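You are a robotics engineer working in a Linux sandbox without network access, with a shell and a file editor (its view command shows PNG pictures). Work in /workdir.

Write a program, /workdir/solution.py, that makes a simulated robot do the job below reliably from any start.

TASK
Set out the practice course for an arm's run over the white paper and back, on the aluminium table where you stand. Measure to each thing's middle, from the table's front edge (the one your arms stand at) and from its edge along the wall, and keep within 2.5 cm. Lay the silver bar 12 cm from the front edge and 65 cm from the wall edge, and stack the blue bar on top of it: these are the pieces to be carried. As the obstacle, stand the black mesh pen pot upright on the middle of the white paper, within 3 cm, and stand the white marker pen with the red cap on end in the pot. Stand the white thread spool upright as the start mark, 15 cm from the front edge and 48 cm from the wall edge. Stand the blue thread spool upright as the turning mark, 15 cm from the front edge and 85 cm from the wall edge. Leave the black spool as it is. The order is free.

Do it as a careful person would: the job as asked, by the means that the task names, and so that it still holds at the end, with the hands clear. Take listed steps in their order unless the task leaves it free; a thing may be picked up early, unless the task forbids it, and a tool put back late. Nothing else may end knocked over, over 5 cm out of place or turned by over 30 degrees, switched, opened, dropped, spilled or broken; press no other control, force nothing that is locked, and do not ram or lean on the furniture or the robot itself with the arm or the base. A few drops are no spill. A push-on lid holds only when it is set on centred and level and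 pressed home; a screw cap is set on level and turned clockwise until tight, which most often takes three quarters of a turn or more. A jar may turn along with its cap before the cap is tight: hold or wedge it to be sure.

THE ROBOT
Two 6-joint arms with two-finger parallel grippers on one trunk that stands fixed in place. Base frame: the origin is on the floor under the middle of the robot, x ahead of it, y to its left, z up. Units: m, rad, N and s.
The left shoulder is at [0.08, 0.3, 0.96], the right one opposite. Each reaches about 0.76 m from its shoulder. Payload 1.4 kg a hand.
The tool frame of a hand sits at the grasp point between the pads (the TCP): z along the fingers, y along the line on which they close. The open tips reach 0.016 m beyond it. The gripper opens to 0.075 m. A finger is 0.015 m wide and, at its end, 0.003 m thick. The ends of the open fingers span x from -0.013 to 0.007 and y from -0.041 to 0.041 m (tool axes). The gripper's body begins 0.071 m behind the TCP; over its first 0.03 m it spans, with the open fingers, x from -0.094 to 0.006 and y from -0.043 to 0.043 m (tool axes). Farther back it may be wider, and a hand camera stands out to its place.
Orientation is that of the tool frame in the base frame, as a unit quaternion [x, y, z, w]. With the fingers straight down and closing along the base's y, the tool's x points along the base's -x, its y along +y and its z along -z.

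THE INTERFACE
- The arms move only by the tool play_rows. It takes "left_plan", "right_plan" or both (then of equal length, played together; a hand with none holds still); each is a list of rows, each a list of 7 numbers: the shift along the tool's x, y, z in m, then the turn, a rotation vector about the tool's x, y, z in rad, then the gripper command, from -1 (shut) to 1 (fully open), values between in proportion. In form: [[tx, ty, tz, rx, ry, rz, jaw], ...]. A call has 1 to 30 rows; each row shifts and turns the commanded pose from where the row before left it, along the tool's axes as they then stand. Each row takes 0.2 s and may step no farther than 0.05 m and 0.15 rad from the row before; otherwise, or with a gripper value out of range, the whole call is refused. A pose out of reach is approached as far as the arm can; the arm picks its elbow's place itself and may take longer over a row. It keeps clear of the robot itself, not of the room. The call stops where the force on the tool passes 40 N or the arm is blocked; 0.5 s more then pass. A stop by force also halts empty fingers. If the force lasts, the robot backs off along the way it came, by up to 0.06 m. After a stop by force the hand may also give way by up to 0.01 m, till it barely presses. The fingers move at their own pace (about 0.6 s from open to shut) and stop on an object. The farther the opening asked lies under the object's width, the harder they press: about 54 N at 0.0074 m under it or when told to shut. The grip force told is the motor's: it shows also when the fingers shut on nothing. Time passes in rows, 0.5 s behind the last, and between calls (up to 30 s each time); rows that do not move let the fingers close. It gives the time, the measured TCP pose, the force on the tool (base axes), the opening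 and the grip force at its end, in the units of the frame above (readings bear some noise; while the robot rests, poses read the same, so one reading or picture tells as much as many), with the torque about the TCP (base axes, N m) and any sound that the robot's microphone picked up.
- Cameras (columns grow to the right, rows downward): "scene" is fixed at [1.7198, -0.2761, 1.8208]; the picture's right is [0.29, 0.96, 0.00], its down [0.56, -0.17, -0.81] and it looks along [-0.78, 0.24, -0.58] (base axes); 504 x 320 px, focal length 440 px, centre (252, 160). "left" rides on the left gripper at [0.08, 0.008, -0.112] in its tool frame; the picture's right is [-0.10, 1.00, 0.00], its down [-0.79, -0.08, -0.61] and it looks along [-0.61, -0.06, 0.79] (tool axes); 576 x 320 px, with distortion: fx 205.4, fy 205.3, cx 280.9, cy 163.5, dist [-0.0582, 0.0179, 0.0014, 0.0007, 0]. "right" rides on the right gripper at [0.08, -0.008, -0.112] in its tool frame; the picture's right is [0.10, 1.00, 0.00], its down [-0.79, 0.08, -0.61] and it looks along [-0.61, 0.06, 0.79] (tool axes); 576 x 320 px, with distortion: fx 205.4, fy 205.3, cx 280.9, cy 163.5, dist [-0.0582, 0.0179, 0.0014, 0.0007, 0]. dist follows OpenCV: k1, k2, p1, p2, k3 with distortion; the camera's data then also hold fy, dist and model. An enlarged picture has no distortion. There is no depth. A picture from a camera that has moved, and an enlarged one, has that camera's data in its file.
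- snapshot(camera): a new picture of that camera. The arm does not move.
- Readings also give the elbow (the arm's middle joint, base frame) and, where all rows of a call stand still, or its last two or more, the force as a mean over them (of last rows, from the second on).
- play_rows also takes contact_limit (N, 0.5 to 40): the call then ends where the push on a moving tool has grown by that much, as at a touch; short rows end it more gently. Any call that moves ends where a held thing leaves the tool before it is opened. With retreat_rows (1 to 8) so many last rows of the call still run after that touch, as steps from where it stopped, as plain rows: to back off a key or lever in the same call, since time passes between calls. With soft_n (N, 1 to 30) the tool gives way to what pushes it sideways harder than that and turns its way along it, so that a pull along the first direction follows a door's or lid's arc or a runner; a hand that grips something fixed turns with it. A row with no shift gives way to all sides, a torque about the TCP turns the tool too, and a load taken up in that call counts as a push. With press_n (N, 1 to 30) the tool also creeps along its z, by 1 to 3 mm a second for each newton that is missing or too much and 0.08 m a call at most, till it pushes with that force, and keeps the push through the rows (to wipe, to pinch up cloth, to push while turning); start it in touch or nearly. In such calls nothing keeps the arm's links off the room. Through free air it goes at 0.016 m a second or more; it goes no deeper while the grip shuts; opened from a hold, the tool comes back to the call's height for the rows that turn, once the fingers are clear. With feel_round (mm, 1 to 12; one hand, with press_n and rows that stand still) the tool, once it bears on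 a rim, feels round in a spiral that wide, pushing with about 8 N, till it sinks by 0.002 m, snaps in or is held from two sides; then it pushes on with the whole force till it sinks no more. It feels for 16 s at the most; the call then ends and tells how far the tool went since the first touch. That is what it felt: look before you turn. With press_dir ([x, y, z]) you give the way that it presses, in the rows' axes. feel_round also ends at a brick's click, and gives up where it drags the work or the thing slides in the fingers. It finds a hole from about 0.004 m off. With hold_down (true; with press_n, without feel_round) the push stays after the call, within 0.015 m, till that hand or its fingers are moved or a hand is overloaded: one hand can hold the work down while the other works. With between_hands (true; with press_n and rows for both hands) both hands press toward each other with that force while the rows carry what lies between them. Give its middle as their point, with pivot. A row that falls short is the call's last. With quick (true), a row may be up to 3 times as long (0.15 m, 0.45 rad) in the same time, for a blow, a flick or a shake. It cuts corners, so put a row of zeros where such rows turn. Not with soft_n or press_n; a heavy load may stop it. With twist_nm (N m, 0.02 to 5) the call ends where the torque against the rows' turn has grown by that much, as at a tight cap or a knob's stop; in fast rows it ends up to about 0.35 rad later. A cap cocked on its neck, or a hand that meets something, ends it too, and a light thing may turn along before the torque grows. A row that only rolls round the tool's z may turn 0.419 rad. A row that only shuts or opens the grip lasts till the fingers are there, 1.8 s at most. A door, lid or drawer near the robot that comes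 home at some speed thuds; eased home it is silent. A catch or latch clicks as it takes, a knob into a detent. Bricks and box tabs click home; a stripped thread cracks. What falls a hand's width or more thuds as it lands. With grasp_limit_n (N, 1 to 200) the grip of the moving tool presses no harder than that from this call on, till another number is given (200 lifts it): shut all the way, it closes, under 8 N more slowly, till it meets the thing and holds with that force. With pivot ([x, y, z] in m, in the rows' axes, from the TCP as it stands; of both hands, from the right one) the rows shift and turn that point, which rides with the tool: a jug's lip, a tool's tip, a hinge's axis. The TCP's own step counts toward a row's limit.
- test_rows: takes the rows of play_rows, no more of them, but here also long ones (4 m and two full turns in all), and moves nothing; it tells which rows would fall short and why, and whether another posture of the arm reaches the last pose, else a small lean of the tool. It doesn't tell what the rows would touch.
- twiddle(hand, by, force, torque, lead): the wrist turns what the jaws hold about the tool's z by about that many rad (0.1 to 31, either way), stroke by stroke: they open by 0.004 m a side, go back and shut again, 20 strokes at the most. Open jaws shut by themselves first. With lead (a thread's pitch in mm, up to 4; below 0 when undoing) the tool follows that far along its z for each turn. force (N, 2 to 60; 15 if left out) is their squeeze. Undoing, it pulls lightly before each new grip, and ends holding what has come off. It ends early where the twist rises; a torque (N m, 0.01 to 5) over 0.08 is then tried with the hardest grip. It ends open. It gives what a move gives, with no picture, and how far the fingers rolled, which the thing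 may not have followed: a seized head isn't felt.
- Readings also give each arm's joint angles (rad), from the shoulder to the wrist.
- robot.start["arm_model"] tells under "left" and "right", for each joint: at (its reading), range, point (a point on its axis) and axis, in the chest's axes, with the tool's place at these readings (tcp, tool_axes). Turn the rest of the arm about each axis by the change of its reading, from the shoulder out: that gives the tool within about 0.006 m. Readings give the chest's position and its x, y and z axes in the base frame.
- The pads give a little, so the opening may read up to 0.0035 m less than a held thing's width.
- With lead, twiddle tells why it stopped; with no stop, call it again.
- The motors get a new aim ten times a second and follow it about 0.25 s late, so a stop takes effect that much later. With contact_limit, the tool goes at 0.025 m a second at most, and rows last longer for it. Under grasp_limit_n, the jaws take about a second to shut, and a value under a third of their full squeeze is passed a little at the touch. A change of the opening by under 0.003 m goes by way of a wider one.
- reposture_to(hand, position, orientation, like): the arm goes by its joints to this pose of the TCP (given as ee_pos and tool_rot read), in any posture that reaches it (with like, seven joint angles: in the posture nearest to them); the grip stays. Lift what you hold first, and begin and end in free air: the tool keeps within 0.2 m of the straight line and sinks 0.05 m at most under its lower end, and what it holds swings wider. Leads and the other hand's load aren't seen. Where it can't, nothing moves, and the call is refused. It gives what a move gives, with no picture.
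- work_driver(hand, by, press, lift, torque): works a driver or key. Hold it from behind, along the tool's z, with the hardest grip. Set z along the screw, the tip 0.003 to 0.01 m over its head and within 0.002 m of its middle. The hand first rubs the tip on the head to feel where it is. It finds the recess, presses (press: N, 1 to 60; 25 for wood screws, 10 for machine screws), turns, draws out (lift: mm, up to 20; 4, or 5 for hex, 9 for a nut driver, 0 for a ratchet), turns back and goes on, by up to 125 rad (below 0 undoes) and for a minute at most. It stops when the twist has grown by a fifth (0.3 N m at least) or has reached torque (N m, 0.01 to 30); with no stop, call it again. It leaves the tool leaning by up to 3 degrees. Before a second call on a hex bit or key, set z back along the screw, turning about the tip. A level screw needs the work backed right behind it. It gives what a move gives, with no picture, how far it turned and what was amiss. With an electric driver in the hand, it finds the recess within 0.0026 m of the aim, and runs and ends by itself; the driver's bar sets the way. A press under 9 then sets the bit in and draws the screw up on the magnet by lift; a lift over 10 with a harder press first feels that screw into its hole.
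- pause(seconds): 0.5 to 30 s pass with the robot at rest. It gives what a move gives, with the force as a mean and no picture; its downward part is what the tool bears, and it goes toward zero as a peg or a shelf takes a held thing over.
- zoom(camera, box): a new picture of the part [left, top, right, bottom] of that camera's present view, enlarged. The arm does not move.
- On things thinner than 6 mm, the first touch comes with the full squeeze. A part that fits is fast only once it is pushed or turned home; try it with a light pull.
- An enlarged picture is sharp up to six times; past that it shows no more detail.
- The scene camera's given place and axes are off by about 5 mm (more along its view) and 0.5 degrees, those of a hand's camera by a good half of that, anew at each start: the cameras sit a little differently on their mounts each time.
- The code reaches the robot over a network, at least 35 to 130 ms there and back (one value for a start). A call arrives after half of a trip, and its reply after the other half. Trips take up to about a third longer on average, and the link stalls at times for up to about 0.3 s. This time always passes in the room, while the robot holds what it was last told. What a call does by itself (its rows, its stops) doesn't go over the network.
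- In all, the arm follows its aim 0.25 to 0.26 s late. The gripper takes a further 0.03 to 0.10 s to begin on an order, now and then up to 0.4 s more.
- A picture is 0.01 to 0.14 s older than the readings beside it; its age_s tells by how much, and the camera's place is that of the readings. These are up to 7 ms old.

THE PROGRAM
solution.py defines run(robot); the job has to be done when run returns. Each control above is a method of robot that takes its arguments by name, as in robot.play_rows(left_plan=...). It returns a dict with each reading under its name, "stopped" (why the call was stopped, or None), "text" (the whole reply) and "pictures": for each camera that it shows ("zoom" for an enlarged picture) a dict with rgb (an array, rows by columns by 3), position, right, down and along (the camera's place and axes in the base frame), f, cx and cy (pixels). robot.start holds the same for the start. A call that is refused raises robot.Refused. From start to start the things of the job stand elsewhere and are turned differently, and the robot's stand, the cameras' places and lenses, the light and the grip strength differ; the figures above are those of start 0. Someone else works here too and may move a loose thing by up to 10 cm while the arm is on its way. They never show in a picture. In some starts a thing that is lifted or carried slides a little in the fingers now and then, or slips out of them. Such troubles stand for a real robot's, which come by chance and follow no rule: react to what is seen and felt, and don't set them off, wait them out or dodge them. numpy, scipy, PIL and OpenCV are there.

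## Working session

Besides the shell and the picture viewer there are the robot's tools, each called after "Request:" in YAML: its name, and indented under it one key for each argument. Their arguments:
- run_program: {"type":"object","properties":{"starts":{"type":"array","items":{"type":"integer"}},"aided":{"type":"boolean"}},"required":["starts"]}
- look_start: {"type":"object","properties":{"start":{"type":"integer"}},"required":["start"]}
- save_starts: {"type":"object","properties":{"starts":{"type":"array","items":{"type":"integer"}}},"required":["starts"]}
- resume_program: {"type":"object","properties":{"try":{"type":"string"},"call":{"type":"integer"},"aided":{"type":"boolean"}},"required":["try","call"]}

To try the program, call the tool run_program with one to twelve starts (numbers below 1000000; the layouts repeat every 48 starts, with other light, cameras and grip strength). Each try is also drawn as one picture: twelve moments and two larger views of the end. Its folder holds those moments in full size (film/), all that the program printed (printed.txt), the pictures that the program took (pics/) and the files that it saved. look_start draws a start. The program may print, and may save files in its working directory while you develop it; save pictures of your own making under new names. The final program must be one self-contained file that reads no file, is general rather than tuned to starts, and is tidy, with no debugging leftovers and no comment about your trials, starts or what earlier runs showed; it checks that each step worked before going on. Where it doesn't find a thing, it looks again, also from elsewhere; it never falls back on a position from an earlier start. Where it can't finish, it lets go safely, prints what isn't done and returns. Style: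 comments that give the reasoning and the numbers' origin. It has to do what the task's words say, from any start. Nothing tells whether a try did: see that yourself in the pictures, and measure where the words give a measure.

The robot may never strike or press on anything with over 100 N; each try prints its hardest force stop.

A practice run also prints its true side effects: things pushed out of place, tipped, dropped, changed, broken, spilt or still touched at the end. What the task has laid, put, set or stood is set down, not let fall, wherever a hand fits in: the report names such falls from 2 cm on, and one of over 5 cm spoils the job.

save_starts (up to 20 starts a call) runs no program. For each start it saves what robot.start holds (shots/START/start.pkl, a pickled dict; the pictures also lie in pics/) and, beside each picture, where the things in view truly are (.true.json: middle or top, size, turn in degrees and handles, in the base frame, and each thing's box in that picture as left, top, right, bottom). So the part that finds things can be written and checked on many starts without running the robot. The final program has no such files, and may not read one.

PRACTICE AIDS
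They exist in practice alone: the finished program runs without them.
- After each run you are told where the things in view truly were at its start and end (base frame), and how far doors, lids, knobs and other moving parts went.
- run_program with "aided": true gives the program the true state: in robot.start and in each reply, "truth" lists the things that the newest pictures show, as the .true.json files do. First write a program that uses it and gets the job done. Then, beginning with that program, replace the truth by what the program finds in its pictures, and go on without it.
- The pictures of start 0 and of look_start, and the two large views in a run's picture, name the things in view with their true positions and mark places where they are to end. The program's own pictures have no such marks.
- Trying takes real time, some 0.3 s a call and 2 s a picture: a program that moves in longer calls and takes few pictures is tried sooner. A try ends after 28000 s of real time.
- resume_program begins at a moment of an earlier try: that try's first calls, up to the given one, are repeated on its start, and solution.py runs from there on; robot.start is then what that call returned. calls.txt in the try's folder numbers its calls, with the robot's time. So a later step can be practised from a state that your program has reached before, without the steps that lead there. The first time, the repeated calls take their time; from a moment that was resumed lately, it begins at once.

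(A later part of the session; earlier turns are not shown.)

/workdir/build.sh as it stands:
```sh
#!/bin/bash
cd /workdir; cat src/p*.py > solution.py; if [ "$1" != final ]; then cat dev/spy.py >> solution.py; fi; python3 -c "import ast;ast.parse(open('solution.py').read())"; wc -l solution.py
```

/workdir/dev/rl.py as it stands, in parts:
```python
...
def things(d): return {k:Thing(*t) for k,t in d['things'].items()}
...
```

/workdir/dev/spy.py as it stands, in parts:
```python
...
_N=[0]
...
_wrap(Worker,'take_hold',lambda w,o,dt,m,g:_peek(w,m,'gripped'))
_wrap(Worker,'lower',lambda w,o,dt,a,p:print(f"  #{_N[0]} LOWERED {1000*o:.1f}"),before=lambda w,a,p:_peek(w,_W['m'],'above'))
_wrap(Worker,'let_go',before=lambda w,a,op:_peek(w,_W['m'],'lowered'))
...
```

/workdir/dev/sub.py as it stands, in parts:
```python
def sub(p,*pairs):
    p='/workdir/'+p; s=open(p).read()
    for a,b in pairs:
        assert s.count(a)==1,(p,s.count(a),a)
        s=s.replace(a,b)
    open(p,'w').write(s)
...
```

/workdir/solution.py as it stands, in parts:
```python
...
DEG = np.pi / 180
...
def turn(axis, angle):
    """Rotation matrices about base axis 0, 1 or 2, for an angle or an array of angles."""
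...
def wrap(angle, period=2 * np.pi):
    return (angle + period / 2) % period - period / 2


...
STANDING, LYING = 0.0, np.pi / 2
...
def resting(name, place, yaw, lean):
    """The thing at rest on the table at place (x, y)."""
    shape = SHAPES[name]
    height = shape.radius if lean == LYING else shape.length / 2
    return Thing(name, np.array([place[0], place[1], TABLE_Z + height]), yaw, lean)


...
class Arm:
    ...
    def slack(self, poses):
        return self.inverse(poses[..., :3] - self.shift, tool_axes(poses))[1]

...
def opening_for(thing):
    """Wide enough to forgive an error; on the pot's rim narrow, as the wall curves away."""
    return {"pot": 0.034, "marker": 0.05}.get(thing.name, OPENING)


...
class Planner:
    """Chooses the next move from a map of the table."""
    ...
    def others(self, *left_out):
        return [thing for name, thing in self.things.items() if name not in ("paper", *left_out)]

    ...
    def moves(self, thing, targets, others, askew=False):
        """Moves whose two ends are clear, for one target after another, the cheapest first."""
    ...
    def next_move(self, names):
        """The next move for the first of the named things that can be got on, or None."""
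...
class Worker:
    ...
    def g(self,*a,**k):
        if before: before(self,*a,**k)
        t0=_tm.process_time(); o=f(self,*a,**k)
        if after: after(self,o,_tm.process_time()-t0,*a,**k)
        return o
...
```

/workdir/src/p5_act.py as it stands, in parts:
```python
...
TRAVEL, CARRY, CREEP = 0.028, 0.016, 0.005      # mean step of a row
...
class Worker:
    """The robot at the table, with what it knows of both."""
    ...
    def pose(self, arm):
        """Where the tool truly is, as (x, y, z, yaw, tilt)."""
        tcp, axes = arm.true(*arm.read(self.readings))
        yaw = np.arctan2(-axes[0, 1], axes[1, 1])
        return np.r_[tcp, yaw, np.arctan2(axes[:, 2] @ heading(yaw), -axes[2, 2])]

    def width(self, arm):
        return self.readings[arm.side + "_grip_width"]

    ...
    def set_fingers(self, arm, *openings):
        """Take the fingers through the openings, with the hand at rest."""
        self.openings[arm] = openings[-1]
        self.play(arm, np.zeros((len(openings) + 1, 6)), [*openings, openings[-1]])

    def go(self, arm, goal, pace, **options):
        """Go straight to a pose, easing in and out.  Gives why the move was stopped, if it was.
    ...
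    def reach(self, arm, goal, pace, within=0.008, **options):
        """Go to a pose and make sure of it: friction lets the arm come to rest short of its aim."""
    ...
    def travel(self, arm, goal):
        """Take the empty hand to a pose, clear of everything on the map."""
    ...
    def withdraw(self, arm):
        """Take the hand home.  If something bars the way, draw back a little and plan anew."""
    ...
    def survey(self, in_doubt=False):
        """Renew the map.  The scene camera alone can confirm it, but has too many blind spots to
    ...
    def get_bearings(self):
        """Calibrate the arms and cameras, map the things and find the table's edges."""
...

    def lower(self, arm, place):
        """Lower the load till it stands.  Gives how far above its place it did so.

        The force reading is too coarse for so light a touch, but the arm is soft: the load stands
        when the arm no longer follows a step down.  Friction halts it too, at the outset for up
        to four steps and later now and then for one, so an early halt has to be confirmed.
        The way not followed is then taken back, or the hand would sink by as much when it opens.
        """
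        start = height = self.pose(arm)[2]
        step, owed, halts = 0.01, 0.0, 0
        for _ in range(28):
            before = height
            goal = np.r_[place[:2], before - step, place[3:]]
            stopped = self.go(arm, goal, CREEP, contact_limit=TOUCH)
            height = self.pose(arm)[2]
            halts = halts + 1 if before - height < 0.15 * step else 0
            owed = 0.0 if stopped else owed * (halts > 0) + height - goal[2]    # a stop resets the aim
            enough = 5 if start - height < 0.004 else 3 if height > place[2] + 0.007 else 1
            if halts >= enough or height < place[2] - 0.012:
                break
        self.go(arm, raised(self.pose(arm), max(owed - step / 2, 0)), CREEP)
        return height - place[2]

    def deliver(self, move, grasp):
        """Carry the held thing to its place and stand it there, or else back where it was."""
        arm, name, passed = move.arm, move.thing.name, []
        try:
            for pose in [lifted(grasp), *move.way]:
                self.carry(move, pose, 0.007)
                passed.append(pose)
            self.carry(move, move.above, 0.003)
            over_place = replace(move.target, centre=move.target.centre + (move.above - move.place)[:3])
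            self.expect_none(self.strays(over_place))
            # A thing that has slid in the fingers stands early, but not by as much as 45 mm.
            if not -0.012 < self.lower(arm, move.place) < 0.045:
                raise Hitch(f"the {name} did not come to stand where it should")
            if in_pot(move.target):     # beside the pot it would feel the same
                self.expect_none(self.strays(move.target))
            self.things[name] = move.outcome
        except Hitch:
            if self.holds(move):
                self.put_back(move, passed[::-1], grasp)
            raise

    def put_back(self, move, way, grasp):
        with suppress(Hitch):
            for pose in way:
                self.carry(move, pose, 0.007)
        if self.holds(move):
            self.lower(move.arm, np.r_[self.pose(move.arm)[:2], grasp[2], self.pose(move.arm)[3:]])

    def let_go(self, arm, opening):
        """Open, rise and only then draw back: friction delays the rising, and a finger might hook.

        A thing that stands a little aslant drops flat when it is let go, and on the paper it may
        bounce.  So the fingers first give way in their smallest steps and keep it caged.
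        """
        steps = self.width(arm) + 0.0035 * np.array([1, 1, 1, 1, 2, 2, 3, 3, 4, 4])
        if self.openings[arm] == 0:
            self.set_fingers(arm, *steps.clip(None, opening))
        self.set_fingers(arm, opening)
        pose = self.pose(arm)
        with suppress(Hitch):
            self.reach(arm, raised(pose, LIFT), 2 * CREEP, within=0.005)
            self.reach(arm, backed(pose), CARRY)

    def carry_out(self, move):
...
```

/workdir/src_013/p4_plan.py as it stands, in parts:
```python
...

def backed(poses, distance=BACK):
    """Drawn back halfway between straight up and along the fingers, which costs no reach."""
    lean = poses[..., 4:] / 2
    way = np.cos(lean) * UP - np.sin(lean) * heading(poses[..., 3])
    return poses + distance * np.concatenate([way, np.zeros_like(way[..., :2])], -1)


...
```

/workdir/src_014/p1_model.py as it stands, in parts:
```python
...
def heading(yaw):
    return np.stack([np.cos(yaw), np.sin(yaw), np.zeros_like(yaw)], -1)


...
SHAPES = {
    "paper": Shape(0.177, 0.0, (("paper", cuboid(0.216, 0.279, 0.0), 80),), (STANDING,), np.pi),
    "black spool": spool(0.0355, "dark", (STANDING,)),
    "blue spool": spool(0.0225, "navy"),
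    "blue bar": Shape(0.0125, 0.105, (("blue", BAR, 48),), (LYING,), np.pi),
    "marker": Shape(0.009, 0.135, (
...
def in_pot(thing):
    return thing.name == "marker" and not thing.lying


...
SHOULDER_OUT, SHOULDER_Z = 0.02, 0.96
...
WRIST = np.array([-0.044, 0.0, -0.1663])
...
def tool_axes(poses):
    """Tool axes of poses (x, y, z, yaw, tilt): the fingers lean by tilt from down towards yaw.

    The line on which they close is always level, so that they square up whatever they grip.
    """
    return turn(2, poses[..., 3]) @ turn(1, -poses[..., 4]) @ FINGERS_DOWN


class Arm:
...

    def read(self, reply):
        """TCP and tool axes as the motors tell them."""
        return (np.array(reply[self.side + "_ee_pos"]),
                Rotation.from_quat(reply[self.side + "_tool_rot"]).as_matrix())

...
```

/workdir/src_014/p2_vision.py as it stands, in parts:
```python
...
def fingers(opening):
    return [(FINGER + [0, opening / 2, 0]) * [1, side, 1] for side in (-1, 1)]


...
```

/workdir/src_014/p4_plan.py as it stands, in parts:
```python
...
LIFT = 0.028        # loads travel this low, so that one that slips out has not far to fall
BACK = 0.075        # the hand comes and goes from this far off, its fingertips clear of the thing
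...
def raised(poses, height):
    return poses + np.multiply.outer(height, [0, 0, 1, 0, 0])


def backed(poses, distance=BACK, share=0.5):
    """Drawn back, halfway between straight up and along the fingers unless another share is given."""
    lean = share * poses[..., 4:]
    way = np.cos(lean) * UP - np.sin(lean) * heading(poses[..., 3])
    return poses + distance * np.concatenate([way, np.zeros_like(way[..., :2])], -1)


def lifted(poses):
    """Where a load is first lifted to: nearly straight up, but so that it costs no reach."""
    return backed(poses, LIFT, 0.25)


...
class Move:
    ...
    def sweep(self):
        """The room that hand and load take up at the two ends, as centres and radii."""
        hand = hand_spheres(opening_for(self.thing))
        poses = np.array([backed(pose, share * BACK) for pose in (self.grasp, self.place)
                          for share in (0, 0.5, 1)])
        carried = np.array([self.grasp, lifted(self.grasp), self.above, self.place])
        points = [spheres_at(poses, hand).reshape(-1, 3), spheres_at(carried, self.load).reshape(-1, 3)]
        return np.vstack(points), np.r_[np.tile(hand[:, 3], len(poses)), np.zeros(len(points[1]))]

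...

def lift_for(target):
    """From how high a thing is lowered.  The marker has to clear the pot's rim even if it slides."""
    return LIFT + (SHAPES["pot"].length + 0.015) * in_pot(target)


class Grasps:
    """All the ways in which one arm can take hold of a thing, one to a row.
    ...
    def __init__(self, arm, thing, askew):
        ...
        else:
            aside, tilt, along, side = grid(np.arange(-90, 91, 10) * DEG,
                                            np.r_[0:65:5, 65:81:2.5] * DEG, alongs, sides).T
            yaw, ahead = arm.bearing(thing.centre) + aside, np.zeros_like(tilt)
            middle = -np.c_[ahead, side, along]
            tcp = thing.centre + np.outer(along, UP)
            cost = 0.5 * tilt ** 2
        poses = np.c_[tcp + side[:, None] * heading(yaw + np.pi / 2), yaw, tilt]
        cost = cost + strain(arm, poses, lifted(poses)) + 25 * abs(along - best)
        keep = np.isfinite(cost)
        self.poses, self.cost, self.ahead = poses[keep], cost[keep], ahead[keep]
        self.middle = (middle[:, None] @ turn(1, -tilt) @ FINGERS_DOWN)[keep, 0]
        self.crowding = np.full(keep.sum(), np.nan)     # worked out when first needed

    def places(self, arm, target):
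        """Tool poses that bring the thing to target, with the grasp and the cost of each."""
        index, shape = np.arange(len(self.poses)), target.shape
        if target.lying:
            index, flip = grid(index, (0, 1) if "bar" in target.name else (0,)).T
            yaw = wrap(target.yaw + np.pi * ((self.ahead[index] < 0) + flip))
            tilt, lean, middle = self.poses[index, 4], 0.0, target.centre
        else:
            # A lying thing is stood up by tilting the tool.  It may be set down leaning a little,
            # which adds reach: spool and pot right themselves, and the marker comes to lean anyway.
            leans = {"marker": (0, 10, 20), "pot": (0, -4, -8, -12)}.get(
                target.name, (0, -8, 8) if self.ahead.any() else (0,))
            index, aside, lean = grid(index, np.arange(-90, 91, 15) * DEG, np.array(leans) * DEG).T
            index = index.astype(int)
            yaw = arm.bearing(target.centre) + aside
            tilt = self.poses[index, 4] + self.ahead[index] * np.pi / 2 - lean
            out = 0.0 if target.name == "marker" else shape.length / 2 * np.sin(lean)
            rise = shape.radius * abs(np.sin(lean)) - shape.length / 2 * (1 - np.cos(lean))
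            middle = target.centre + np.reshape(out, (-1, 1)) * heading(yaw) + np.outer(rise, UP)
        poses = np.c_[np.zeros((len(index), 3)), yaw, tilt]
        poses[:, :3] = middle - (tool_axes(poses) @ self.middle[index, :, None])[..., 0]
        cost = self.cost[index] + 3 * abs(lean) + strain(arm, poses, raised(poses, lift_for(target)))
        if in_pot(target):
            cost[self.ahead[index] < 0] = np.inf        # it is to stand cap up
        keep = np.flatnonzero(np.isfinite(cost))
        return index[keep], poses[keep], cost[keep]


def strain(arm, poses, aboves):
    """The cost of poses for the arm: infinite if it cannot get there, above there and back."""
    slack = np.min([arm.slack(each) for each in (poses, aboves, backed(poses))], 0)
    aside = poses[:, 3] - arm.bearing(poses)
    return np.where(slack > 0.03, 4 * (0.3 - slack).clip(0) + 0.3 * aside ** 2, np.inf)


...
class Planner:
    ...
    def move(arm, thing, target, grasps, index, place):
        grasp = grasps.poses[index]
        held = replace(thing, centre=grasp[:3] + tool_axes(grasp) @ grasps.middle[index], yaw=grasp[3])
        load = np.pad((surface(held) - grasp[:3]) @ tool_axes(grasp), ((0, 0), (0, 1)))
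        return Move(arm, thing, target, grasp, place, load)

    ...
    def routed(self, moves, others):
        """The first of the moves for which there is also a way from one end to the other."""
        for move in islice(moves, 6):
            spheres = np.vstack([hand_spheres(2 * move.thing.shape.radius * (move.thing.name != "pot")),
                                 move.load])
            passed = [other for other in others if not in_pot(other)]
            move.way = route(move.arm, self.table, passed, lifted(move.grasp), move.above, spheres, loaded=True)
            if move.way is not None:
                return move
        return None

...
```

```bash
cd /workdir; cat src/p2_vision.py
```

```text
# ---------------------------------------------------------------------------- pictures

# The step across an outline that counts as a full match, for each colour cue.
FULL_CONTRAST = {"red": 0.2, "blue": 0.15, "navy": 0.2, "dark": 0.35, "paper": 0.12, "any": 0.12}

# Convex pieces of the gripper, in tool axes, measured in enlarged scene pictures.  A finger is a
# three-cornered plate; its corners are (x, thickness outward from its inner face, z).
FINGER = np.array([(x, y * thick, z) for x, z, thick in (
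    (0.0076, 0.016, 0.003), (-0.005, 0.016, 0.003), (-0.047, -0.035, 0.013),
    (0.0076, -0.071, 0.029), (-0.094, -0.05, 0.029), (-0.094, -0.071, 0.029)) for y in (0, 1)])
PALM = grid((-0.094, 0.008), (-0.05, 0.05), (-0.11, -0.058))


def fingers(opening):
    return [(FINGER + [0, opening / 2, 0]) * [1, side, 1] for side in (-1, 1)]


def arm_pieces(arm, readings):
    """Convex pieces that enclose an arm and its hand."""
    tcp, axes = arm.true(*arm.read(readings))
    joints = arm.links(arm.inverse(tcp, axes)[0])
    hand = fingers(readings[arm.side + "_grip_width"]) + [
        PALM, grid((-0.08, 0), (-0.035, 0.035), (-0.2, -0.1)), grid((0, 0.1), (-0.02, 0.02), (-0.135, -0.105))]
    return ([piece @ axes.T + tcp for piece in hand]
            + [np.vstack([cuboid(0.07, 0.07, 0.07) + end for end in link]) for link in zip(joints, joints[1:])])


def sample(image, pixels):
    """Interpolated values of an image at an array of (column, row) pairs."""
    flat = pixels.reshape(-1, 2).astype(np.float32)
    padded = np.resize(flat, (len(flat) // 1024 + 1, 1024, 2))    # remap wants a 2-D block
    values = cv2.remap(image, padded, None, cv2.INTER_LINEAR, borderMode=cv2.BORDER_REPLICATE)
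    return values.reshape(-1, *image.shape[2:])[:len(flat)].reshape(
        pixels.shape[:-1] + image.shape[2:])


def outline(corners, eye, count):
    """Evenly spaced points on a convex solid's outline as seen from eye, with its tangents."""
    rays = corners - eye
    ahead = unit(rays.mean(0))
    across = unit(np.cross(ahead, np.eye(3)[np.abs(ahead).argmin()]))
    flat = rays @ np.stack([across, np.cross(ahead, across)], 1) / (rays @ ahead)[:, None]
    hull = cv2.convexHull(flat.astype(np.float32), returnPoints=False)[:, 0]
    hull = np.r_[hull, hull[0]]
    walked = np.r_[0, np.cumsum(np.linalg.norm(np.diff(flat[hull], axis=0), axis=1))]
    stops = (np.arange(count) + 0.5) / count * walked[-1]
    side = np.searchsorted(walked, stops) - 1
    share = (stops - walked[side]) / (walked[side + 1] - walked[side])
    along = corners[hull[side + 1]] - corners[hull[side]]
    return corners[hull[side]] + share[:, None] * along, unit(along)


class View:
    """A picture with its camera.  place and axes are the best known; given holds the told ones."""

    def __init__(self, picture):
        self.rgb = np.asarray(picture["rgb"], np.float32)
        self.size = np.array(self.rgb.shape[1::-1])
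        axes = np.stack([picture["right"], picture["down"], picture["along"]], 1)
        self.given = np.array(picture["position"], float), Rotation.from_matrix(axes).as_matrix()
        self.place, self.axes = self.given
        self.focal = np.array([picture["f"], picture.get("fy", picture["f"])])
        self.middle = np.array([picture["cx"], picture["cy"]])
        self.distortion = picture.get("dist")
        self.blind = np.zeros(self.rgb.shape[:2], np.uint8)
        self.cues = {}

    def cue(self, name, blur=0.7):
        """A map of how red, blue, dark or paper-like the picture is.

        All are ratios, so that exposure drops out, and only their steps are used, so that a
        colour cast drops out too.  12 grey levels are added to calm the grain in the dark.
        """
        if (name, blur) not in self.cues and blur > 0.7:
            self.cues[name, blur] = cv2.GaussianBlur(self.cue(name), (0, 0), blur)
        elif (name, blur) not in self.cues:
            image = cv2.GaussianBlur(self.rgb, (0, 0), 0.7) + 12
            red, green, blue = image.transpose(2, 0, 1)
            if name == "red":       # orange and yellow have far more green than blue
                values = np.maximum(red - green - np.abs(green - blue), 0) / (red + green)
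            elif name == "blue":
                values = np.maximum((blue - red) / (blue + red), -0.05)
            elif name == "navy":    # blue where it is lit, black where it is not
                values = self.cue("blue") + 0.4 * self.cue("dark")
            elif name == "dark":
                values = -np.log(red + green + blue)
            elif name == "paper":   # lighter than the table, and bluer even than its glare
                values = 2 * np.log(blue / green) + 0.5 * np.log(green)
            else:
                values = np.log(image) / np.sqrt(3, dtype=np.float32)
            self.cues[name, blur] = values
        return self.cues[name, blur]

    def contrast(self, name, inside, outside, blur=0.7):
        """The step of a cue from pixels inside an outline to pixels outside; 1 is a full match."""
        step = sample(self.cue(name, blur), inside) - sample(self.cue(name, blur), outside)
        return (np.linalg.norm(step, axis=-1) if name == "any" else step) / FULL_CONTRAST[name]

    def match(self, name, pixels, normals, hidden, blur):
        """How well outlines, one to a row, lie on steps of a cue: about 1 where they do."""
        step = self.contrast(name, pixels - 1.6 * blur * normals, pixels + 1.6 * blur * normals, blur)
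        return np.where(self.clear(pixels, hidden), np.tanh(step) + 0.1 * step.clip(0, 4), 0.2).mean(1)

    def pixels(self, points, place=None, axes=None):
        if place is None:
            place, axes = self.place, self.axes
        local = (points - place) @ axes
        flat = local[..., :2] / np.maximum(local[..., 2:], 1e-3)
        if self.distortion is not None:     # OpenCV's model, held steady outside the picture
            k1, k2, p1, p2, k3 = self.distortion
            x, y = flat[..., 0], flat[..., 1]
            r2 = np.minimum(x * x + y * y, 4)
            gain = 1 + r2 * (k1 + r2 * (k2 + r2 * k3))
            flat = np.stack([x * gain + 2 * p1 * x * y + p2 * (r2 + 2 * x * x),
                             y * gain + p1 * (r2 + 2 * y * y) + 2 * p2 * x * y], -1)
        return flat * self.focal + self.middle

    def in_front(self, points):
        return ((points - self.place) @ self.axes[:, 2]).min() > 0.015

    def clear(self, pixels, hidden):
        """Whether pixels lie in the picture and are not marked in hidden."""
        return ((pixels > 1) & (pixels < self.size - 2)).all(-1) & (sample(hidden, pixels) == 0)

    def cover(self, mask, corners, grow):
        """Mark a convex solid in mask, with grow pixels to spare."""
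        if self.in_front(corners):
            hull = cv2.convexHull(np.clip(self.pixels(corners), -3000, 3000).astype(np.float32))
            hull = np.round(hull).astype(np.int32)
            cv2.fillConvexPoly(mask, hull, 1)
            cv2.polylines(mask, [hull], True, 1, 2 * grow + 1)

    def hidden_by(self, others, behind=None):
        """Mask of the pixels that are blind or show other things (those before behind, if given)."""
        mask = self.blind.copy()
        for other in others:
            nearer = behind is None or behind.name == "paper" or (
                np.linalg.norm(other.centre - self.place) < np.linalg.norm(behind.centre - self.place))
            if nearer and other.name != "paper":
                self.cover(mask, other.corners(), 1)
        return mask

    def traced(self, corners, count):
        """Points on a solid's outline, their pixels and the outward normals there."""
        points, tangents = outline(corners, self.place, count)
        pixels = self.pixels(points)
        normals = unit(self.pixels(points + 1e-4 * tangents) - pixels)[:, ::-1] * [1, -1]
        normals *= np.sign(((pixels - pixels.mean(0)) * normals).sum())
        return points, pixels, normals


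class HandView(View):
    """A hand camera's picture, with the readings that it was taken at."""

    def __init__(self, picture, arm, reply):
        super().__init__(picture)
        self.arm = arm
        self.tcp, tool = arm.read(reply)
        self.angles = arm.inverse(self.tcp, tool)[0]
        self.mounted = tool.T @ (self.place - self.tcp), tool.T @ self.axes
        # The mount is up to 3 mm off, which is 6 pixels at the fingers.
        for piece in fingers(reply[arm.side + "_grip_width"]) + [PALM]:
            self.cover(self.blind, piece @ tool.T + self.tcp, 6)
        self.place, self.axes = self.camera(arm.offsets, arm.shift, arm.mount)

    def camera(self, offsets, shift, mount):
        """The camera's place and axes, if the arm has these errors."""
        tcp, tool = self.arm.forward(self.angles + offsets)
        return (tcp + shift + tool @ (self.mounted[0] + mount[3:]),
                tool @ rotation(mount[:3]) @ self.mounted[1])


def tiles(view):
    """Boxes of the scene picture that cover the workplace, enlarged to about 1.4 mm a pixel."""
    points = grid(np.arange(0.25, 0.92, 0.03), np.arange(-0.52, 0.86, 0.03), (TABLE_Z, TABLE_Z + 0.12))
    pixels = view.pixels(points)
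    pixels = pixels[view.clear(pixels, view.blind)]
    depth = np.mean((points - view.place) @ view.axes[:, 2])
    size = view.size / min(6, depth / view.focal[0] / 0.0014)
    low, high, overlap = pixels.min(0), pixels.max(0), 0.12 * size
    counts = np.ceil((high - low - overlap) / (size - overlap)).astype(int)
    corners = grid(*map(np.linspace, low, high - size, counts)).clip(0, view.size - size)
    return [np.r_[corner, corner + size].tolist() for corner in corners
            if (abs(pixels - corner - size / 2) < (size - overlap) / 2).all(1).any()]


def stitch(pictures):
    """One picture from equally enlarged ones.  Their exposures differ, so the seams are faded."""
    middles = np.array([[p["cx"], p["cy"]] for p in pictures])
    middle = middles.max(0)
    height, width = pictures[0]["rgb"].shape[:2]
    size = tuple(np.ceil(middle - middles.min(0) + [width, height]).astype(int))
    rows, columns = np.ogrid[:height, :width]
    fade = (np.minimum(rows + 1, height - rows).clip(0, 30)
            * np.minimum(columns + 1, width - columns).clip(0, 30))[..., None]
    total = 0
    for picture, own in zip(pictures, middles):
        scale = pictures[0]["f"] / picture["f"]
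        weighed = np.dstack([picture["rgb"] * fade, fade]).astype(np.float32)
        total = total + cv2.warpAffine(weighed, np.c_[scale * np.eye(2), middle - scale * own], size)
    view = View({**pictures[0], "cx": middle[0], "cy": middle[1],
                 "rgb": total[..., :3] / np.maximum(total[..., 3:], 1e-3)})
    view.blind = cv2.dilate((total[..., 3] < 0.5).astype(np.uint8), np.ones((13, 13), np.uint8))
    return view


# ---------------------------------------------------------------------------- finding things

@dataclass
class Edges:
    """Edges found for a thing's outline: its points (own axes), and pixels and normals seen."""
    points: np.ndarray
    pixels: np.ndarray
    normals: np.ndarray
    support: float      # share of the visible outline that has an edge right at it
    visible: float      # share of the outline that is in view

    def misfit(self, view, thing, place=None, axes=None):
        """How many pixels each edge lies off the outline."""
        points = self.points @ thing.axes.T + thing.centre
        return ((view.pixels(points, place, axes) - self.pixels) * self.normals).sum(1)


def find_edges(view, thing, hidden, reach):
    """Seek the thing's edges across its expected outline, up to reach pixels either way."""
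    found, supports, visibles = [(np.zeros((0, 3)), np.zeros((0, 2)), np.zeros((0, 2)))], [], []
    for cue, corners, count in thing.parts():
        if not view.in_front(corners):
            visibles.append(0.0)
            continue
        points, pixels, normals = view.traced(corners, count)
        # A camera's error changes an outline's size by up to 3 %, which counts on large ones.
        slack = 0.015 * np.ptp(pixels, axis=0).clip(0, 200).mean()
        steps = np.arange(-reach - slack, reach + slack, 0.5)
        across = normals[:, None]
        line = pixels[:, None] + steps[:, None] * across
        strength = view.contrast(cue, line - across, line + across)
        best = (strength.clip(0, 3) * np.exp(-0.5 * (steps / steps[0]) ** 2)).argmax(1)
        best = best.clip(1, len(steps) - 2)
        rows = np.arange(count)
        for _ in range(2):      # the nearness weight must not pull the edge off its crest
            best += np.sign(strength[rows, best + 1] - strength[rows, best - 1]).astype(int) * (
                np.maximum(strength[rows, best + 1], strength[rows, best - 1]) > strength[rows, best])
            best = best.clip(1, len(steps) - 2)
        before, peak, after = (strength[rows, best + i] for i in (-1, 0, 1))
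        offset = steps[best] + (0.25 * (after - before)
                                / np.maximum(2 * peak - before - after, 1e-6)).clip(-0.5, 0.5)
        edge = pixels + offset[:, None] * normals
        visible = view.clear(pixels, hidden) & view.clear(edge + normals, hidden)
        good = visible & (peak > 0.3) & (peak >= np.maximum(before, after))
        found.append(((points[good] - thing.centre) @ thing.axes, edge[good], normals[good]))
        visibles.append(visible.mean())
        supports.append((good & (np.abs(offset) < 1.5 + slack)).mean())
    return Edges(*map(np.vstack, zip(*found)), sum(supports) / max(sum(visibles), 1e-6),
                 float(np.mean(visibles)))


@dataclass
class Fit:
    """A thing as fitted to pictures."""
    thing: Thing
    support: float      # share of the visible outline that has an edge right at it
    visible: float      # how much outline is in view: 1 for each picture that shows all of it

    @property
    def trust(self):
        """From 0 to 1; a thing that is mostly hidden is trusted less."""
        return self.support * min(1.0, self.visible / 0.5)

    @property
    def evidence(self):
        """For choosing among fits: by chance alone, edges support up to half of an outline."""
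        return self.visible * (self.support - 0.5)


def slide(views, masks, thing, reaches):
    """Slide and turn a thing till its outline lies on the edges found within so many pixels."""
    # The weak pull on the step holds whatever the pictures leave free, like a spool's yaw.
    # A lone hand camera may be a few millimetres too high or low, so the height gives a little.
    spread = np.array([0.02, 0.02, 0.3, 0.003 if isinstance(views[0], HandView) else 1e-5])
    for reach in reaches:
        found = [find_edges(view, thing, mask, reach) for view, mask in zip(views, masks)]
        seen = [(view, edges) for view, edges in zip(views, found) if len(edges.points) >= 10]
        if not seen:
            break

        def residuals(scaled):
            moved = thing.shifted(*scaled * spread)
            return np.concatenate([edges.misfit(view, moved) for view, edges in seen] + [scaled])

        fit = least_squares(residuals, np.zeros(4), loss="cauchy", f_scale=max(0.8, reach / 4))
        thing = thing.shifted(*fit.x * spread)
    visible = sum(edges.visible for edges in found)
    return Fit(thing, sum(edges.support * edges.visible for edges in found) / max(visible, 1e-6), visible)


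def refine(views, thing, others):
    """The best fit near a thing's supposed place.  A wide search comes second, as it can stray."""
    masks = [view.hidden_by(others, thing) for view in views]
    near = slide(views, masks, thing, (4, 3, 3))
    if near.support > 0.9:
        return near
    return max(near, slide(views, masks, thing, (9, 6, 4, 3, 3)), key=lambda fit: fit.support)


def search(view, name, hidden, area):
    """Try a thing at all places that area admits, in all its rests; give the best few."""
    shape = SHAPES[name]
    spacing, blur, turn_step = (0.008, 4, 4 * DEG) if name == "paper" else (0.004, 1.5, 7.5 * DEG)
    places = grid(np.arange(0.2, 0.95, spacing), np.arange(-0.6, 0.8, spacing), [TABLE_Z])
    places = places[area(places)]
    places = places[view.clear(view.pixels(places), view.blind * 0) & ((places - view.place) @ view.axes[:, 2] > 0.05)]
    if len(places) == 0:
        return []
    # Skip the places where the thing's first part would not stand out from its surroundings.
    cue, spot = shape.parts[0][:2]
    width = np.sort(np.ptp(spot, axis=0))[1] * view.focal[0] / np.linalg.norm(
        places.mean(0) - view.place)
    lively = view.cue(cue, round(width / 5, 1)) - view.cue(cue, round(width, 1))
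    lively = (lively > 0.25 * FULL_CONTRAST[cue]).astype(np.uint8) * (view.blind == 0)
    # An outline changes little while the thing stays within a cell of 0.2 m.
    cells = np.floor(places / 0.2).astype(int) @ [1, 100, 0]
    shifts, tried = places * [1, 1, 0], []
    for lean in shape.rests:
        for yaw in np.arange(0, shape.period, turn_step) if lean or name == "paper" else [0.0]:
            parts = resting(name, (0, 0), yaw, lean).parts()
            likely = view.clear(view.pixels(shifts + parts[0][1].mean(0)), 1 - lively)
            for cell in np.unique(cells[likely]):
                batch = shifts[likely & (cells == cell)]
                score = 0
                for cue, corners, count in parts:
                    points, _, normals = view.traced(corners + batch.mean(0), count // 2)
                    pixels = view.pixels(points + (batch - batch.mean(0))[:, None])
                    score = score + view.match(cue, pixels, normals, hidden, blur)
                tried.append((score.max(), resting(name, batch[score.argmax()], yaw, lean)))
    picks = []
    for _, thing in sorted(tried, key=lambda pair: -pair[0]):
        if len(picks) < 8 and not any(
                pick.lean == thing.lean and pick.away(thing) < 0.01
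                and abs(wrap(pick.yaw - thing.yaw)) < 0.2 for pick in picks):
            picks.append(thing)
    return picks


def locate(views, name, others, expected, area):
    """Find a thing where it is expected, or else in area, if one is given.  None if it is not seen."""
    def fitted(guess, views=views):
        fit = refine(views, guess, others)
        if on_top(fit.thing):   # a single view tells no heights
            possible = len(views) > 1 or any(bears(other, fit.thing) for other in others)
        else:                   # two things cannot share a place: a like outline there is the other's
            possible = not any(fit.thing.away(other) < 0.7 * (guess.shape.radius + other.shape.radius)
                               for other in others if "paper" not in (name, other.name) and not rides(other))
        # Seen from one side, a half-hidden standing thing can pass for a toppled one.
        return replace(fit, support=possible * fit.support - 0.1 * (guess.lean != guess.shape.rests[0]))

    fits = []
    if expected and expected.lean in expected.shape.rests:
        fit = fitted(expected)
        # A long thing's sides fit just as well when it has slid lengthwise; only its ends tell.
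        for slid in (-0.02, 0.02) if expected.lying and fit.support < 0.85 else ():
            rival = fitted(expected.shifted(*slid * heading(expected.yaw)[:2]))
            fit = rival if rival.trust > fit.trust + 0.08 else fit
        if fit.trust >= 0.7:
            return fit.thing
        fits.append(fit)
    for view in views if area else ():
        found = [fitted(guess, [view]) for guess in search(view, name, view.hidden_by(others), area)]
        for fit in sorted((fit for fit in found if fit.trust > 0.5), key=lambda fit: -fit.evidence)[:3]:
            guess = resting(name, fit.thing.centre, fit.thing.yaw, fit.thing.lean)
            fits.append(fitted(guess))
            if name == "blue bar":      # it would look the same from here if it lay on the other bar
                sight = view.place - guess.centre
                fits.append(fitted(replace(guess, centre=guess.centre + 2 * guess.shape.radius * sight / sight[2])))
    fits = [fit for fit in fits if area and fit.trust >= 0.58]
    return max(fits, key=lambda fit: fit.evidence).thing if fits else None


def marker_in_pot(view, pot):
    """The marker as it leans on the pot's rim, known by its cap, or None."""
    tried = []
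    for yaw, lean, aside in grid(np.arange(0, 360, 10) * DEG, np.arange(5, 36, 6) * DEG, (-0.012, 0, 0.012)):
        marker = Thing("marker", pot.centre, yaw, lean)
        inside = np.sqrt((pot.shape.radius - 0.011) ** 2 - aside ** 2)
        at_rim = pot.centre + turn(2, yaw) @ [inside, aside, pot.shape.length / 2]
        over_middle = 0.092 / np.cos(lean) - marker.shape.length / 2    # the pot is 92 mm deep for it
        marker = replace(marker, centre=at_rim - over_middle * marker.axes[:, 2])
        cue, cap, count = marker.parts()[0]
        if view.in_front(cap):
            _, pixels, normals = view.traced(cap, count)
            tried.append((view.match(cue, pixels[None], normals, view.blind, 1.0)[0], marker))
    score, marker = max(tried, key=lambda pair: pair[0], default=(0, None))
    return marker if score > 0.6 else None
```

```bash
cd /workdir; cp -r src src_023; python3 - <<'E'
import sys; sys.path.insert(0,'dev'); from sub import *
sub('src/p1_model.py',
('''    def read(self, reply):
        """TCP and tool axes as the motors tell them."""''',
'''    def swung(self, poses, height):
        """Poses raised by a turn of the shoulder alone.

        Friction makes the big joints start late.  On a straight way up or down the wrist would
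        get ahead of them and scrub the load over the table; on this way there is only a delay.
        """
        bearing = self.bearing(poses[..., :3] + tool_axes(poses) @ WRIST)
        angle = height / (((poses[..., :3] - self.foot) * heading(bearing)).sum(-1) - SHOULDER_OUT)
        ahead = angle * (SHOULDER_Z - poses[..., 2] - height / 2)
        return poses + np.stack(np.broadcast_arrays(ahead * np.cos(bearing), ahead * np.sin(bearing), height,
                                                    0, angle * np.cos(poses[..., 3] - bearing)), -1)

    def read(self, reply):
        """TCP and tool axes as the motors tell them."""'''))
sub('src/p4_plan.py',
('''def backed(poses, distance=BACK, share=0.5):
    """Drawn back, halfway between straight up and along the fingers unless another share is given."""
    lean = share * poses[..., 4:]
''','''def backed(poses, distance=BACK):
    """Drawn back, halfway between straight up and along the fingers."""
    lean = poses[..., 4:] / 2
'''),
('''def lifted(poses):
    """Where a load is first lifted to: nearly straight up, but so that it costs no reach."""
    return backed(poses, LIFT, 0.25)
''','''def over(arm, poses, target):
    """From where a load is lowered to poses.  The marker has to clear the pot's rim even if it slides."""
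    return raised(poses, LIFT + SHAPES["pot"].length + 0.015) if in_pot(target) else arm.swung(poses, LIFT)
'''),
('''    @property
    def above(self):
        return raised(self.place, lift_for(self.target))
''','''    @property
    def lifted(self):
        return self.arm.swung(self.grasp, LIFT)

    @property
    def above(self):
        return over(self.arm, self.place, self.target)
'''),
('[self.grasp, lifted(self.grasp), self.above, self.place]','[self.grasp, self.lifted, self.above, self.place]'),
('''def lift_for(target):
    """From how high a thing is lowered.  The marker has to clear the pot's rim even if it slides."""
    return LIFT + (SHAPES["pot"].length + 0.015) * in_pot(target)


''',''),
('strain(arm, poses, lifted(poses))','strain(arm, poses, arm.swung(poses, LIFT))'),
('strain(arm, poses, raised(poses, lift_for(target)))','strain(arm, poses, over(arm, poses, target))'),
('passed, lifted(move.grasp), move.above','passed, move.lifted, move.above'))
sub('src/p5_act.py',
('''    def lower(self, arm, place):
        """Lower the load till it stands.  Gives how far above its place it did so.
''','''    def lower(self, arm, above, place):
        """Lower the load from above till it stands.  Gives how far over its place it did so.
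'''),
('''        step, owed, halts = 0.01, 0.0, 0
''','''        step, owed, halts = 0.01, 0.0, 0
        upward = (above - place) / (above - place)[2]
'''),
('goal = np.r_[place[:2], before - step, place[3:]]','goal = place + (before - step - place[2]) * upward'),
('self.go(arm, raised(self.pose(arm), max(owed - step / 2, 0)), CREEP)','self.go(arm, self.pose(arm) + max(owed - step / 2, 0) * upward, CREEP)'),
('for pose in [lifted(grasp), *move.way]:','for pose in [arm.swung(grasp, LIFT), *move.way]:'),
('self.lower(arm, move.place) < 0.045','self.lower(arm, move.above, move.place) < 0.045'),
('''            self.lower(move.arm, np.r_[self.pose(move.arm)[:2], grasp[2], self.pose(move.arm)[3:]])
''','''            place = np.r_[self.pose(move.arm)[:2], grasp[2], self.pose(move.arm)[3:]]
            self.lower(move.arm, raised(place, LIFT), place)
'''),
('self.reach(arm, raised(pose, LIFT), 2 * CREEP, within=0.005)','self.reach(arm, arm.swung(pose, LIFT), 2 * CREEP, within=0.005)'))
sub('dev/spy.py',("lambda w,o,dt,a,p:print(f\"  #{_N[0]} LOWERED {1000*o:.1f}\"),before=lambda w,a,p:","lambda w,o,dt,a,*p:print(f\"  #{_N[0]} LOWERED {1000*o:.1f}\"),before=lambda w,a,*p:"))
E
cat dev/sub.py; cat build.sh; cat dev/mc.py | head -60; grep -n "lifted\|lift_for" src/*.py dev/mc.py
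```

```text
def sub(p,*pairs):
    p='/workdir/'+p; s=open(p).read()
    for a,b in pairs:
        assert s.count(a)==1,(p,s.count(a),a)
        s=s.replace(a,b)
    open(p,'w').write(s)
def cut(p,a,b,new):
    p='/workdir/'+p; s=open(p).read(); i=s.index(a); j=s.index(b,i) if b else len(s); open(p,'w').write(s[:i]+new+s[j:])
#!/bin/bash
cd /workdir; cat src/p*.py > solution.py; if [ "$1" != final ]; then cat dev/spy.py >> solution.py; fi; python3 -c "import ast;ast.parse(open('solution.py').read())"; wc -l solution.py
"""planner Monte Carlo: mc.py first last [disturb]"""
import os; os.environ['OMP_NUM_THREADS']='1'
exec(open('/workdir/dev/rl.py').read())
import time
MODEL=pickle.load(open('/workdir/shots/0/start.pkl','rb'))['arm_model']
if not os.path.exists('/workdir/dev/cals.pkl'):
    pickle.dump([views(os.path.basename(r))[-1][2]['arms'] for r in sorted(glob.glob('/workdir/runs/01[23]_*'))],open('/workdir/dev/cals.pkl','wb'))
CALS=pickle.load(open('/workdir/dev/cals.pkl','rb'))
STANDS=[(.312,.744)]*6+[(.312,.694)]*2+[(.312,.644)]*2+[(.312,.794)]*2+[(.362,.744)]*4+[(.362,.794)]*2+[(.362,.694)]*2
R={'blue spool':(.12,.21,.9,1.1),'blue bar':(.23,.345,.34,.46),'marker':(.04,.19,.41,.67),'white spool':(.08,.145,.75,.875),'pot':(.245,.415,.84,.99),'silver bar':(.35,.37,.63,.66)}
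def layout(seed):
    g=np.random.default_rng(seed); st=STANDS[g.integers(len(STANDS))]
    if os.environ.get('FAR'): st=(.362,.644)
    table=Table(np.array([*st,.85]),0.)
    T={'paper':resting('paper',table.point(.358,.642),0.,0.),'black spool':resting('black spool',table.point(.289,.249),0.,0.)}
    for n,(a,b,c,d) in R.items():
        while True:
            t=resting(n,table.point(g.uniform(a,b),g.uniform(c,d)),2*DEG if n=='silver bar' else g.uniform(-np.pi,np.pi),SHAPES[n].rests[0])
            if room(table,[o for k,o in T.items() if k!='paper'],surface(t))>.02 and table.measure(surface(t))[:,0].min()>0: break
        T[n]=t
    arms=[Arm(s,MODEL[s]) for s in('left','right')]; cal=CALS[g.integers(len(CALS))]
    for a in arms: a.offsets,a.shift,a.mount=cal[a.side]
    return Planner(arms,table,T),g
def show(P,t): m=P.table.measure(t.centre); return f"({m[0]:.2f},{m[1]:.2f}"+(f",{np.degrees(wrap(t.yaw)):.0f})" if t.lying else ')')
def sim(seed,disturb=False,stop=None):
    P,g=layout(seed); T=P.things; out=[]; when=g.integers(6) if disturb else -1; tries=Counter(); worst=0
    for k in range(30):
        if k==stop: return P
        t0=time.time(); m=P.next_move([n for n in ORDER if tries[n]<TRIES]); worst=max(worst,time.time()-t0)
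        if m is None: break
        tries[P.made_way_for or m.thing.name]+=1
        if k==when:
            for _ in range(100):
                t=m.thing.shifted(*g.uniform(.05,.09)*heading(g.uniform(0,6.283))[:2])
                if room(P.table,P.others(t.name),surface(t))>.01 and P.table.measure(surface(t))[:,0].min()>0.0: break
            T[t.name]=t; out.append('!'+t.name+show(P,t)); continue
        t=m.outcome
        if t.name=='marker' and not t.lying: t=replace(t,lean=.3)
        T[t.name]=t
        out.append(f"{m.arm.side[0].upper()}:{t.name.split()[0][:2]}{t.name.split()[-1][0]}{'' if P.done(t.name) else '*'+show(P,t)} t{np.degrees(m.grasp[4]):.0f}"+(f" sk{np.degrees(wrap(m.grasp[3]-m.thing.yaw,np.pi)):.0f}" if m.thing.lying and abs(wrap(m.grasp[3]-m.thing.yaw,np.pi))>.01 else ''))
    return P,[n for n in ORDER if not P.done(n)],out,worst
if __name__=='__main__':
    dist=os.environ.get('D')
    seeds=range(int(sys.argv[1]),int(sys.argv[2])) if not os.environ.get('L') else map(int,sys.argv[1:])
    for seed in seeds:
        P,left,out,worst=sim(seed,dist)
        print(seed,'FAIL' if left else 'ok',len(out),f'{worst:.0f}s',P.table.corner[:2],' '.join(n+show(P,P.things[n]) for n in left),'::',' | '.join(out),flush=True)
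src/p4_plan.py:160:    def lifted(self):
src/p4_plan.py:180:        carried = np.array([self.grasp, self.lifted, self.above, self.place])
src/p4_plan.py:386:            move.way = route(move.arm, self.table, passed, move.lifted, move.above, spheres, loaded=True)
src/p5_act.py:223:        The paper is in nobody's way, and it slides a little whenever something is lifted off it.
```

```bash
cd /workdir; python3 - <<'E'
import sys; sys.path.insert(0,'dev'); from sub import *
sub('src/p5_act.py',
('''            before = height
            goal = place + (before - step - place[2]) * upward
''','''            before = height
            # Once it may be standing, the load is no longer steered sideways.
            goal = (self.pose(arm) if halts else place + (before - place[2]) * upward) - step * upward
'''))
E
cat > dev/exp_pot5.py <<'E'

# ======== experiment: pot cycles, watching the paper
def _st(w,arm=None):
    T={t['name']:t for t in w.robot.snapshot(camera=arm.side if arm else 'scene')['truth']}
    if arm and not {'pen pot','sheet of paper'}<=set(T): return _st(w)
    p=T.get('pen pot',{}); q=T['sheet of paper']; c=np.array(q['corners']); e=c[1]-c[0]+c[2]-c[3]
    return np.array(p.get('centre',[0,0,0])),p.get('tilt',90),np.array(q['centre']),wrap(np.arctan2(e[1],e[0]),np.pi/2)
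def _job(self,names):
    for _ in range(6):
        move=self.planner.next_move(names)
        if not move: break
        s0=_st(self)
        try: self.carry_out(move)
        except Hitch as h: print('#hitch',h)
        self.withdraw(move.arm); s1=_st(self); print('#JOB',move.thing.name,'paper',(1000*(s1[2]-s0[2])[:2]).round()); self.survey()
def _cycles(self,n):
    P=self.planner; s=_st(self); bias=(self.things['pot'].centre-s[0])*[1,1,0]; move=None; home=s[2].copy(); g=np.random.default_rng(int(1e5*abs(bias[0])))
    if s[1]>20 or np.linalg.norm(bias)>.015: print('#skip'); return
    f=lambda v:'(%d,%d)'%tuple((1000*v@R)[:2].round())
    for k in range(n):
        pot=self.things['pot']=resting('pot',s[0]+bias,0.,STANDING)
        try:
            if move is None:
                ms=list(P.moves(pot,[pot],P.others('pot')))
                if not ms: print('#out of reach'); return
                move=ms[0]; arm=move.arm; self.openings[arm]=opening_for(pot); off=move.grasp-np.r_[pot.centre,0,0]; R=turn(2,move.grasp[3])
                self.travel(arm,backed(move.grasp)); self.reach(arm,backed(move.grasp,.4*BACK),CARRY,within=.004)
            grasp=np.r_[pot.centre,0,0]+off
            self.reach(arm,grasp,CREEP,within=.004)
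            self.set_fingers(arm,0.)
            self.reach(arm,arm.swung(grasp,LIFT),CARRY,within=.007)
            lean=(0,0,4)[k%3]*DEG
            place=grasp+np.r_[0,0,.04*np.sin(lean)-.09*(1-np.cos(lean)),0,lean]-np.r_[.09*np.sin(lean)*heading(grasp[3]),0,0]
            d=(s[2]-s[0])*[1,1,0]
            if np.linalg.norm(d)>.015 and arm.slack(place+np.r_[d,0,0])>.03: place=place+np.r_[d,0,0]
            above=arm.swung(place,LIFT); self.reach(arm,above,CARRY,within=.003)
            s1=_st(self,arm); log=[]; go=self.go
            def spy(a,goal,*x,**kw):
                z=self.pose(a)[2]; o=go(a,goal,*x,**kw); log.append('%d'%round(1000*(z-self.pose(a)[2]))+'s'*bool(o)); return o
            self.go=spy; low=self.lower(arm,above,place); del self.go
            err=self.pose(arm)-place; s2=s3=_st(self,arm); note=''
            if k%4==3:
                d=(home-s2[2])*[1,1,0]
                if np.linalg.norm(d)<.02: d=.04*heading(grasp[3]+g.uniform(1.7,4.6))
                h=self.pose(arm); goal=h+np.r_[d,0,0]
                if arm.slack(goal)>0.02:
                    press=g.choice([.005,.015])
                    self.go(arm,arm.swung(h,-press),CREEP); self.go(arm,self.pose(arm)+np.r_[d,0,0],CREEP); self.go(arm,arm.swung(self.pose(arm),press),CREEP)
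                    s3=_st(self,arm); note=f" SLIDE p{1000*press:.0f} ask{f(d)} hand{f((self.pose(arm)-h)[:3])}z{1000*(self.pose(arm)-h)[2]:.0f} pot{f(s3[0]-s2[0])}t{s3[1]} paper{f(s3[2]-s2[2])} turn{np.degrees(s3[3]-s2[3]):.0f}"
        except Hitch as h: print('#hitch',h); self.let_go(arm,.034); self.withdraw(arm); return
        h0=self.pose(arm); steps=self.width(arm)+0.0035*np.array([1,1,1,1,2,2,3,3,4,4]); self.set_fingers(arm,*steps); self.set_fingers(arm,.034)
        s4=_st(self,arm); ev=np.linalg.norm((s4[0]-s3[0])[:2])>.012 or s4[1]>5
        print(f"#CYC {k} {arm.side[0]}{np.degrees(grasp[4]):.0f} lean{lean/DEG:.0f} lift{f(s1[2]-s[2])} low{1000*low:.0f} [{','.join(log)}] err{f(err[:3])}{np.degrees(err[4]):.0f} h{1000*(s2[0][2]-.899):.0f} t{s2[1]} press{f(s2[2]-s1[2])} rel{f(s4[2]-s3[2])} pot{f(s4[0]-s3[0])} sink{1000*(self.pose(arm)-h0)[2]:.0f}"+note)
        s=s4
        if ev:
            self.let_go(arm,.034); self.withdraw(arm); move=None; s=_st(self)
            if s[1]>20: print('toppled'); return
    if move: self.let_go(arm,.034); self.withdraw(arm)
def _work(self):
    self.get_bearings(); self.planner=Planner(self.arms,self.table,self.things)
    _job(self,['silver bar','pot'])
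    _cycles(self,16)
Worker.work=_work; _W['m']=None
_peek=lambda *a:None
E
./build.sh; cat dev/exp_pot5.py >> solution.py; timeout 300 python3 dev/mc.py 0 6 | cut -c1-250
```

```text
1824 solution.py
0 ok 7 1s [0.362 0.794]  :: L:mam*(0.06,0.33,90) t15 | L:sib t53 | L:blb t53 | L:whs t25 | L:pop t72 | R:bls t25 | L:mam t15
1 ok 7 1s [0.312 0.644]  :: L:mam*(0.12,0.21,22) t0 sk30 | R:sib t53 | L:blb t25 | L:whs t40 | R:pop t55 | R:bls t15 | L:mam t5
2 ok 8 1s [0.362 0.794]  :: L:mam*(0.09,0.36,45) t15 | L:sib t53 | L:blb*(0.09,0.54,-180) t53 sk-15 | L:blb t15 | L:whs t20 | R:pop t75 | R:bls t25 | L:mam t15
3 ok 7 0s [0.362 0.794]  :: L:mam*(0.09,0.33,45) t5 sk15 | L:sib t53 | L:blb t30 | L:whs t25 | R:pop t75 | R:bls t25 | L:mam t15
4 ok 8 1s [0.362 0.744]  :: L:mam*(0.09,0.36,45) t53 | L:sib t53 | L:blb*(0.09,0.54,-180) t53 sk30 | L:blb t20 | L:whs t40 | R:pop t72 | R:bls t25 | L:mam t10
5 ok 7 1s [0.362 0.744]  :: L:mam*(0.09,0.33,45) t15 | L:sib t53 | L:blb t35 | L:whs t40 | R:pop t68 | R:bls t20 | L:mam t15
```

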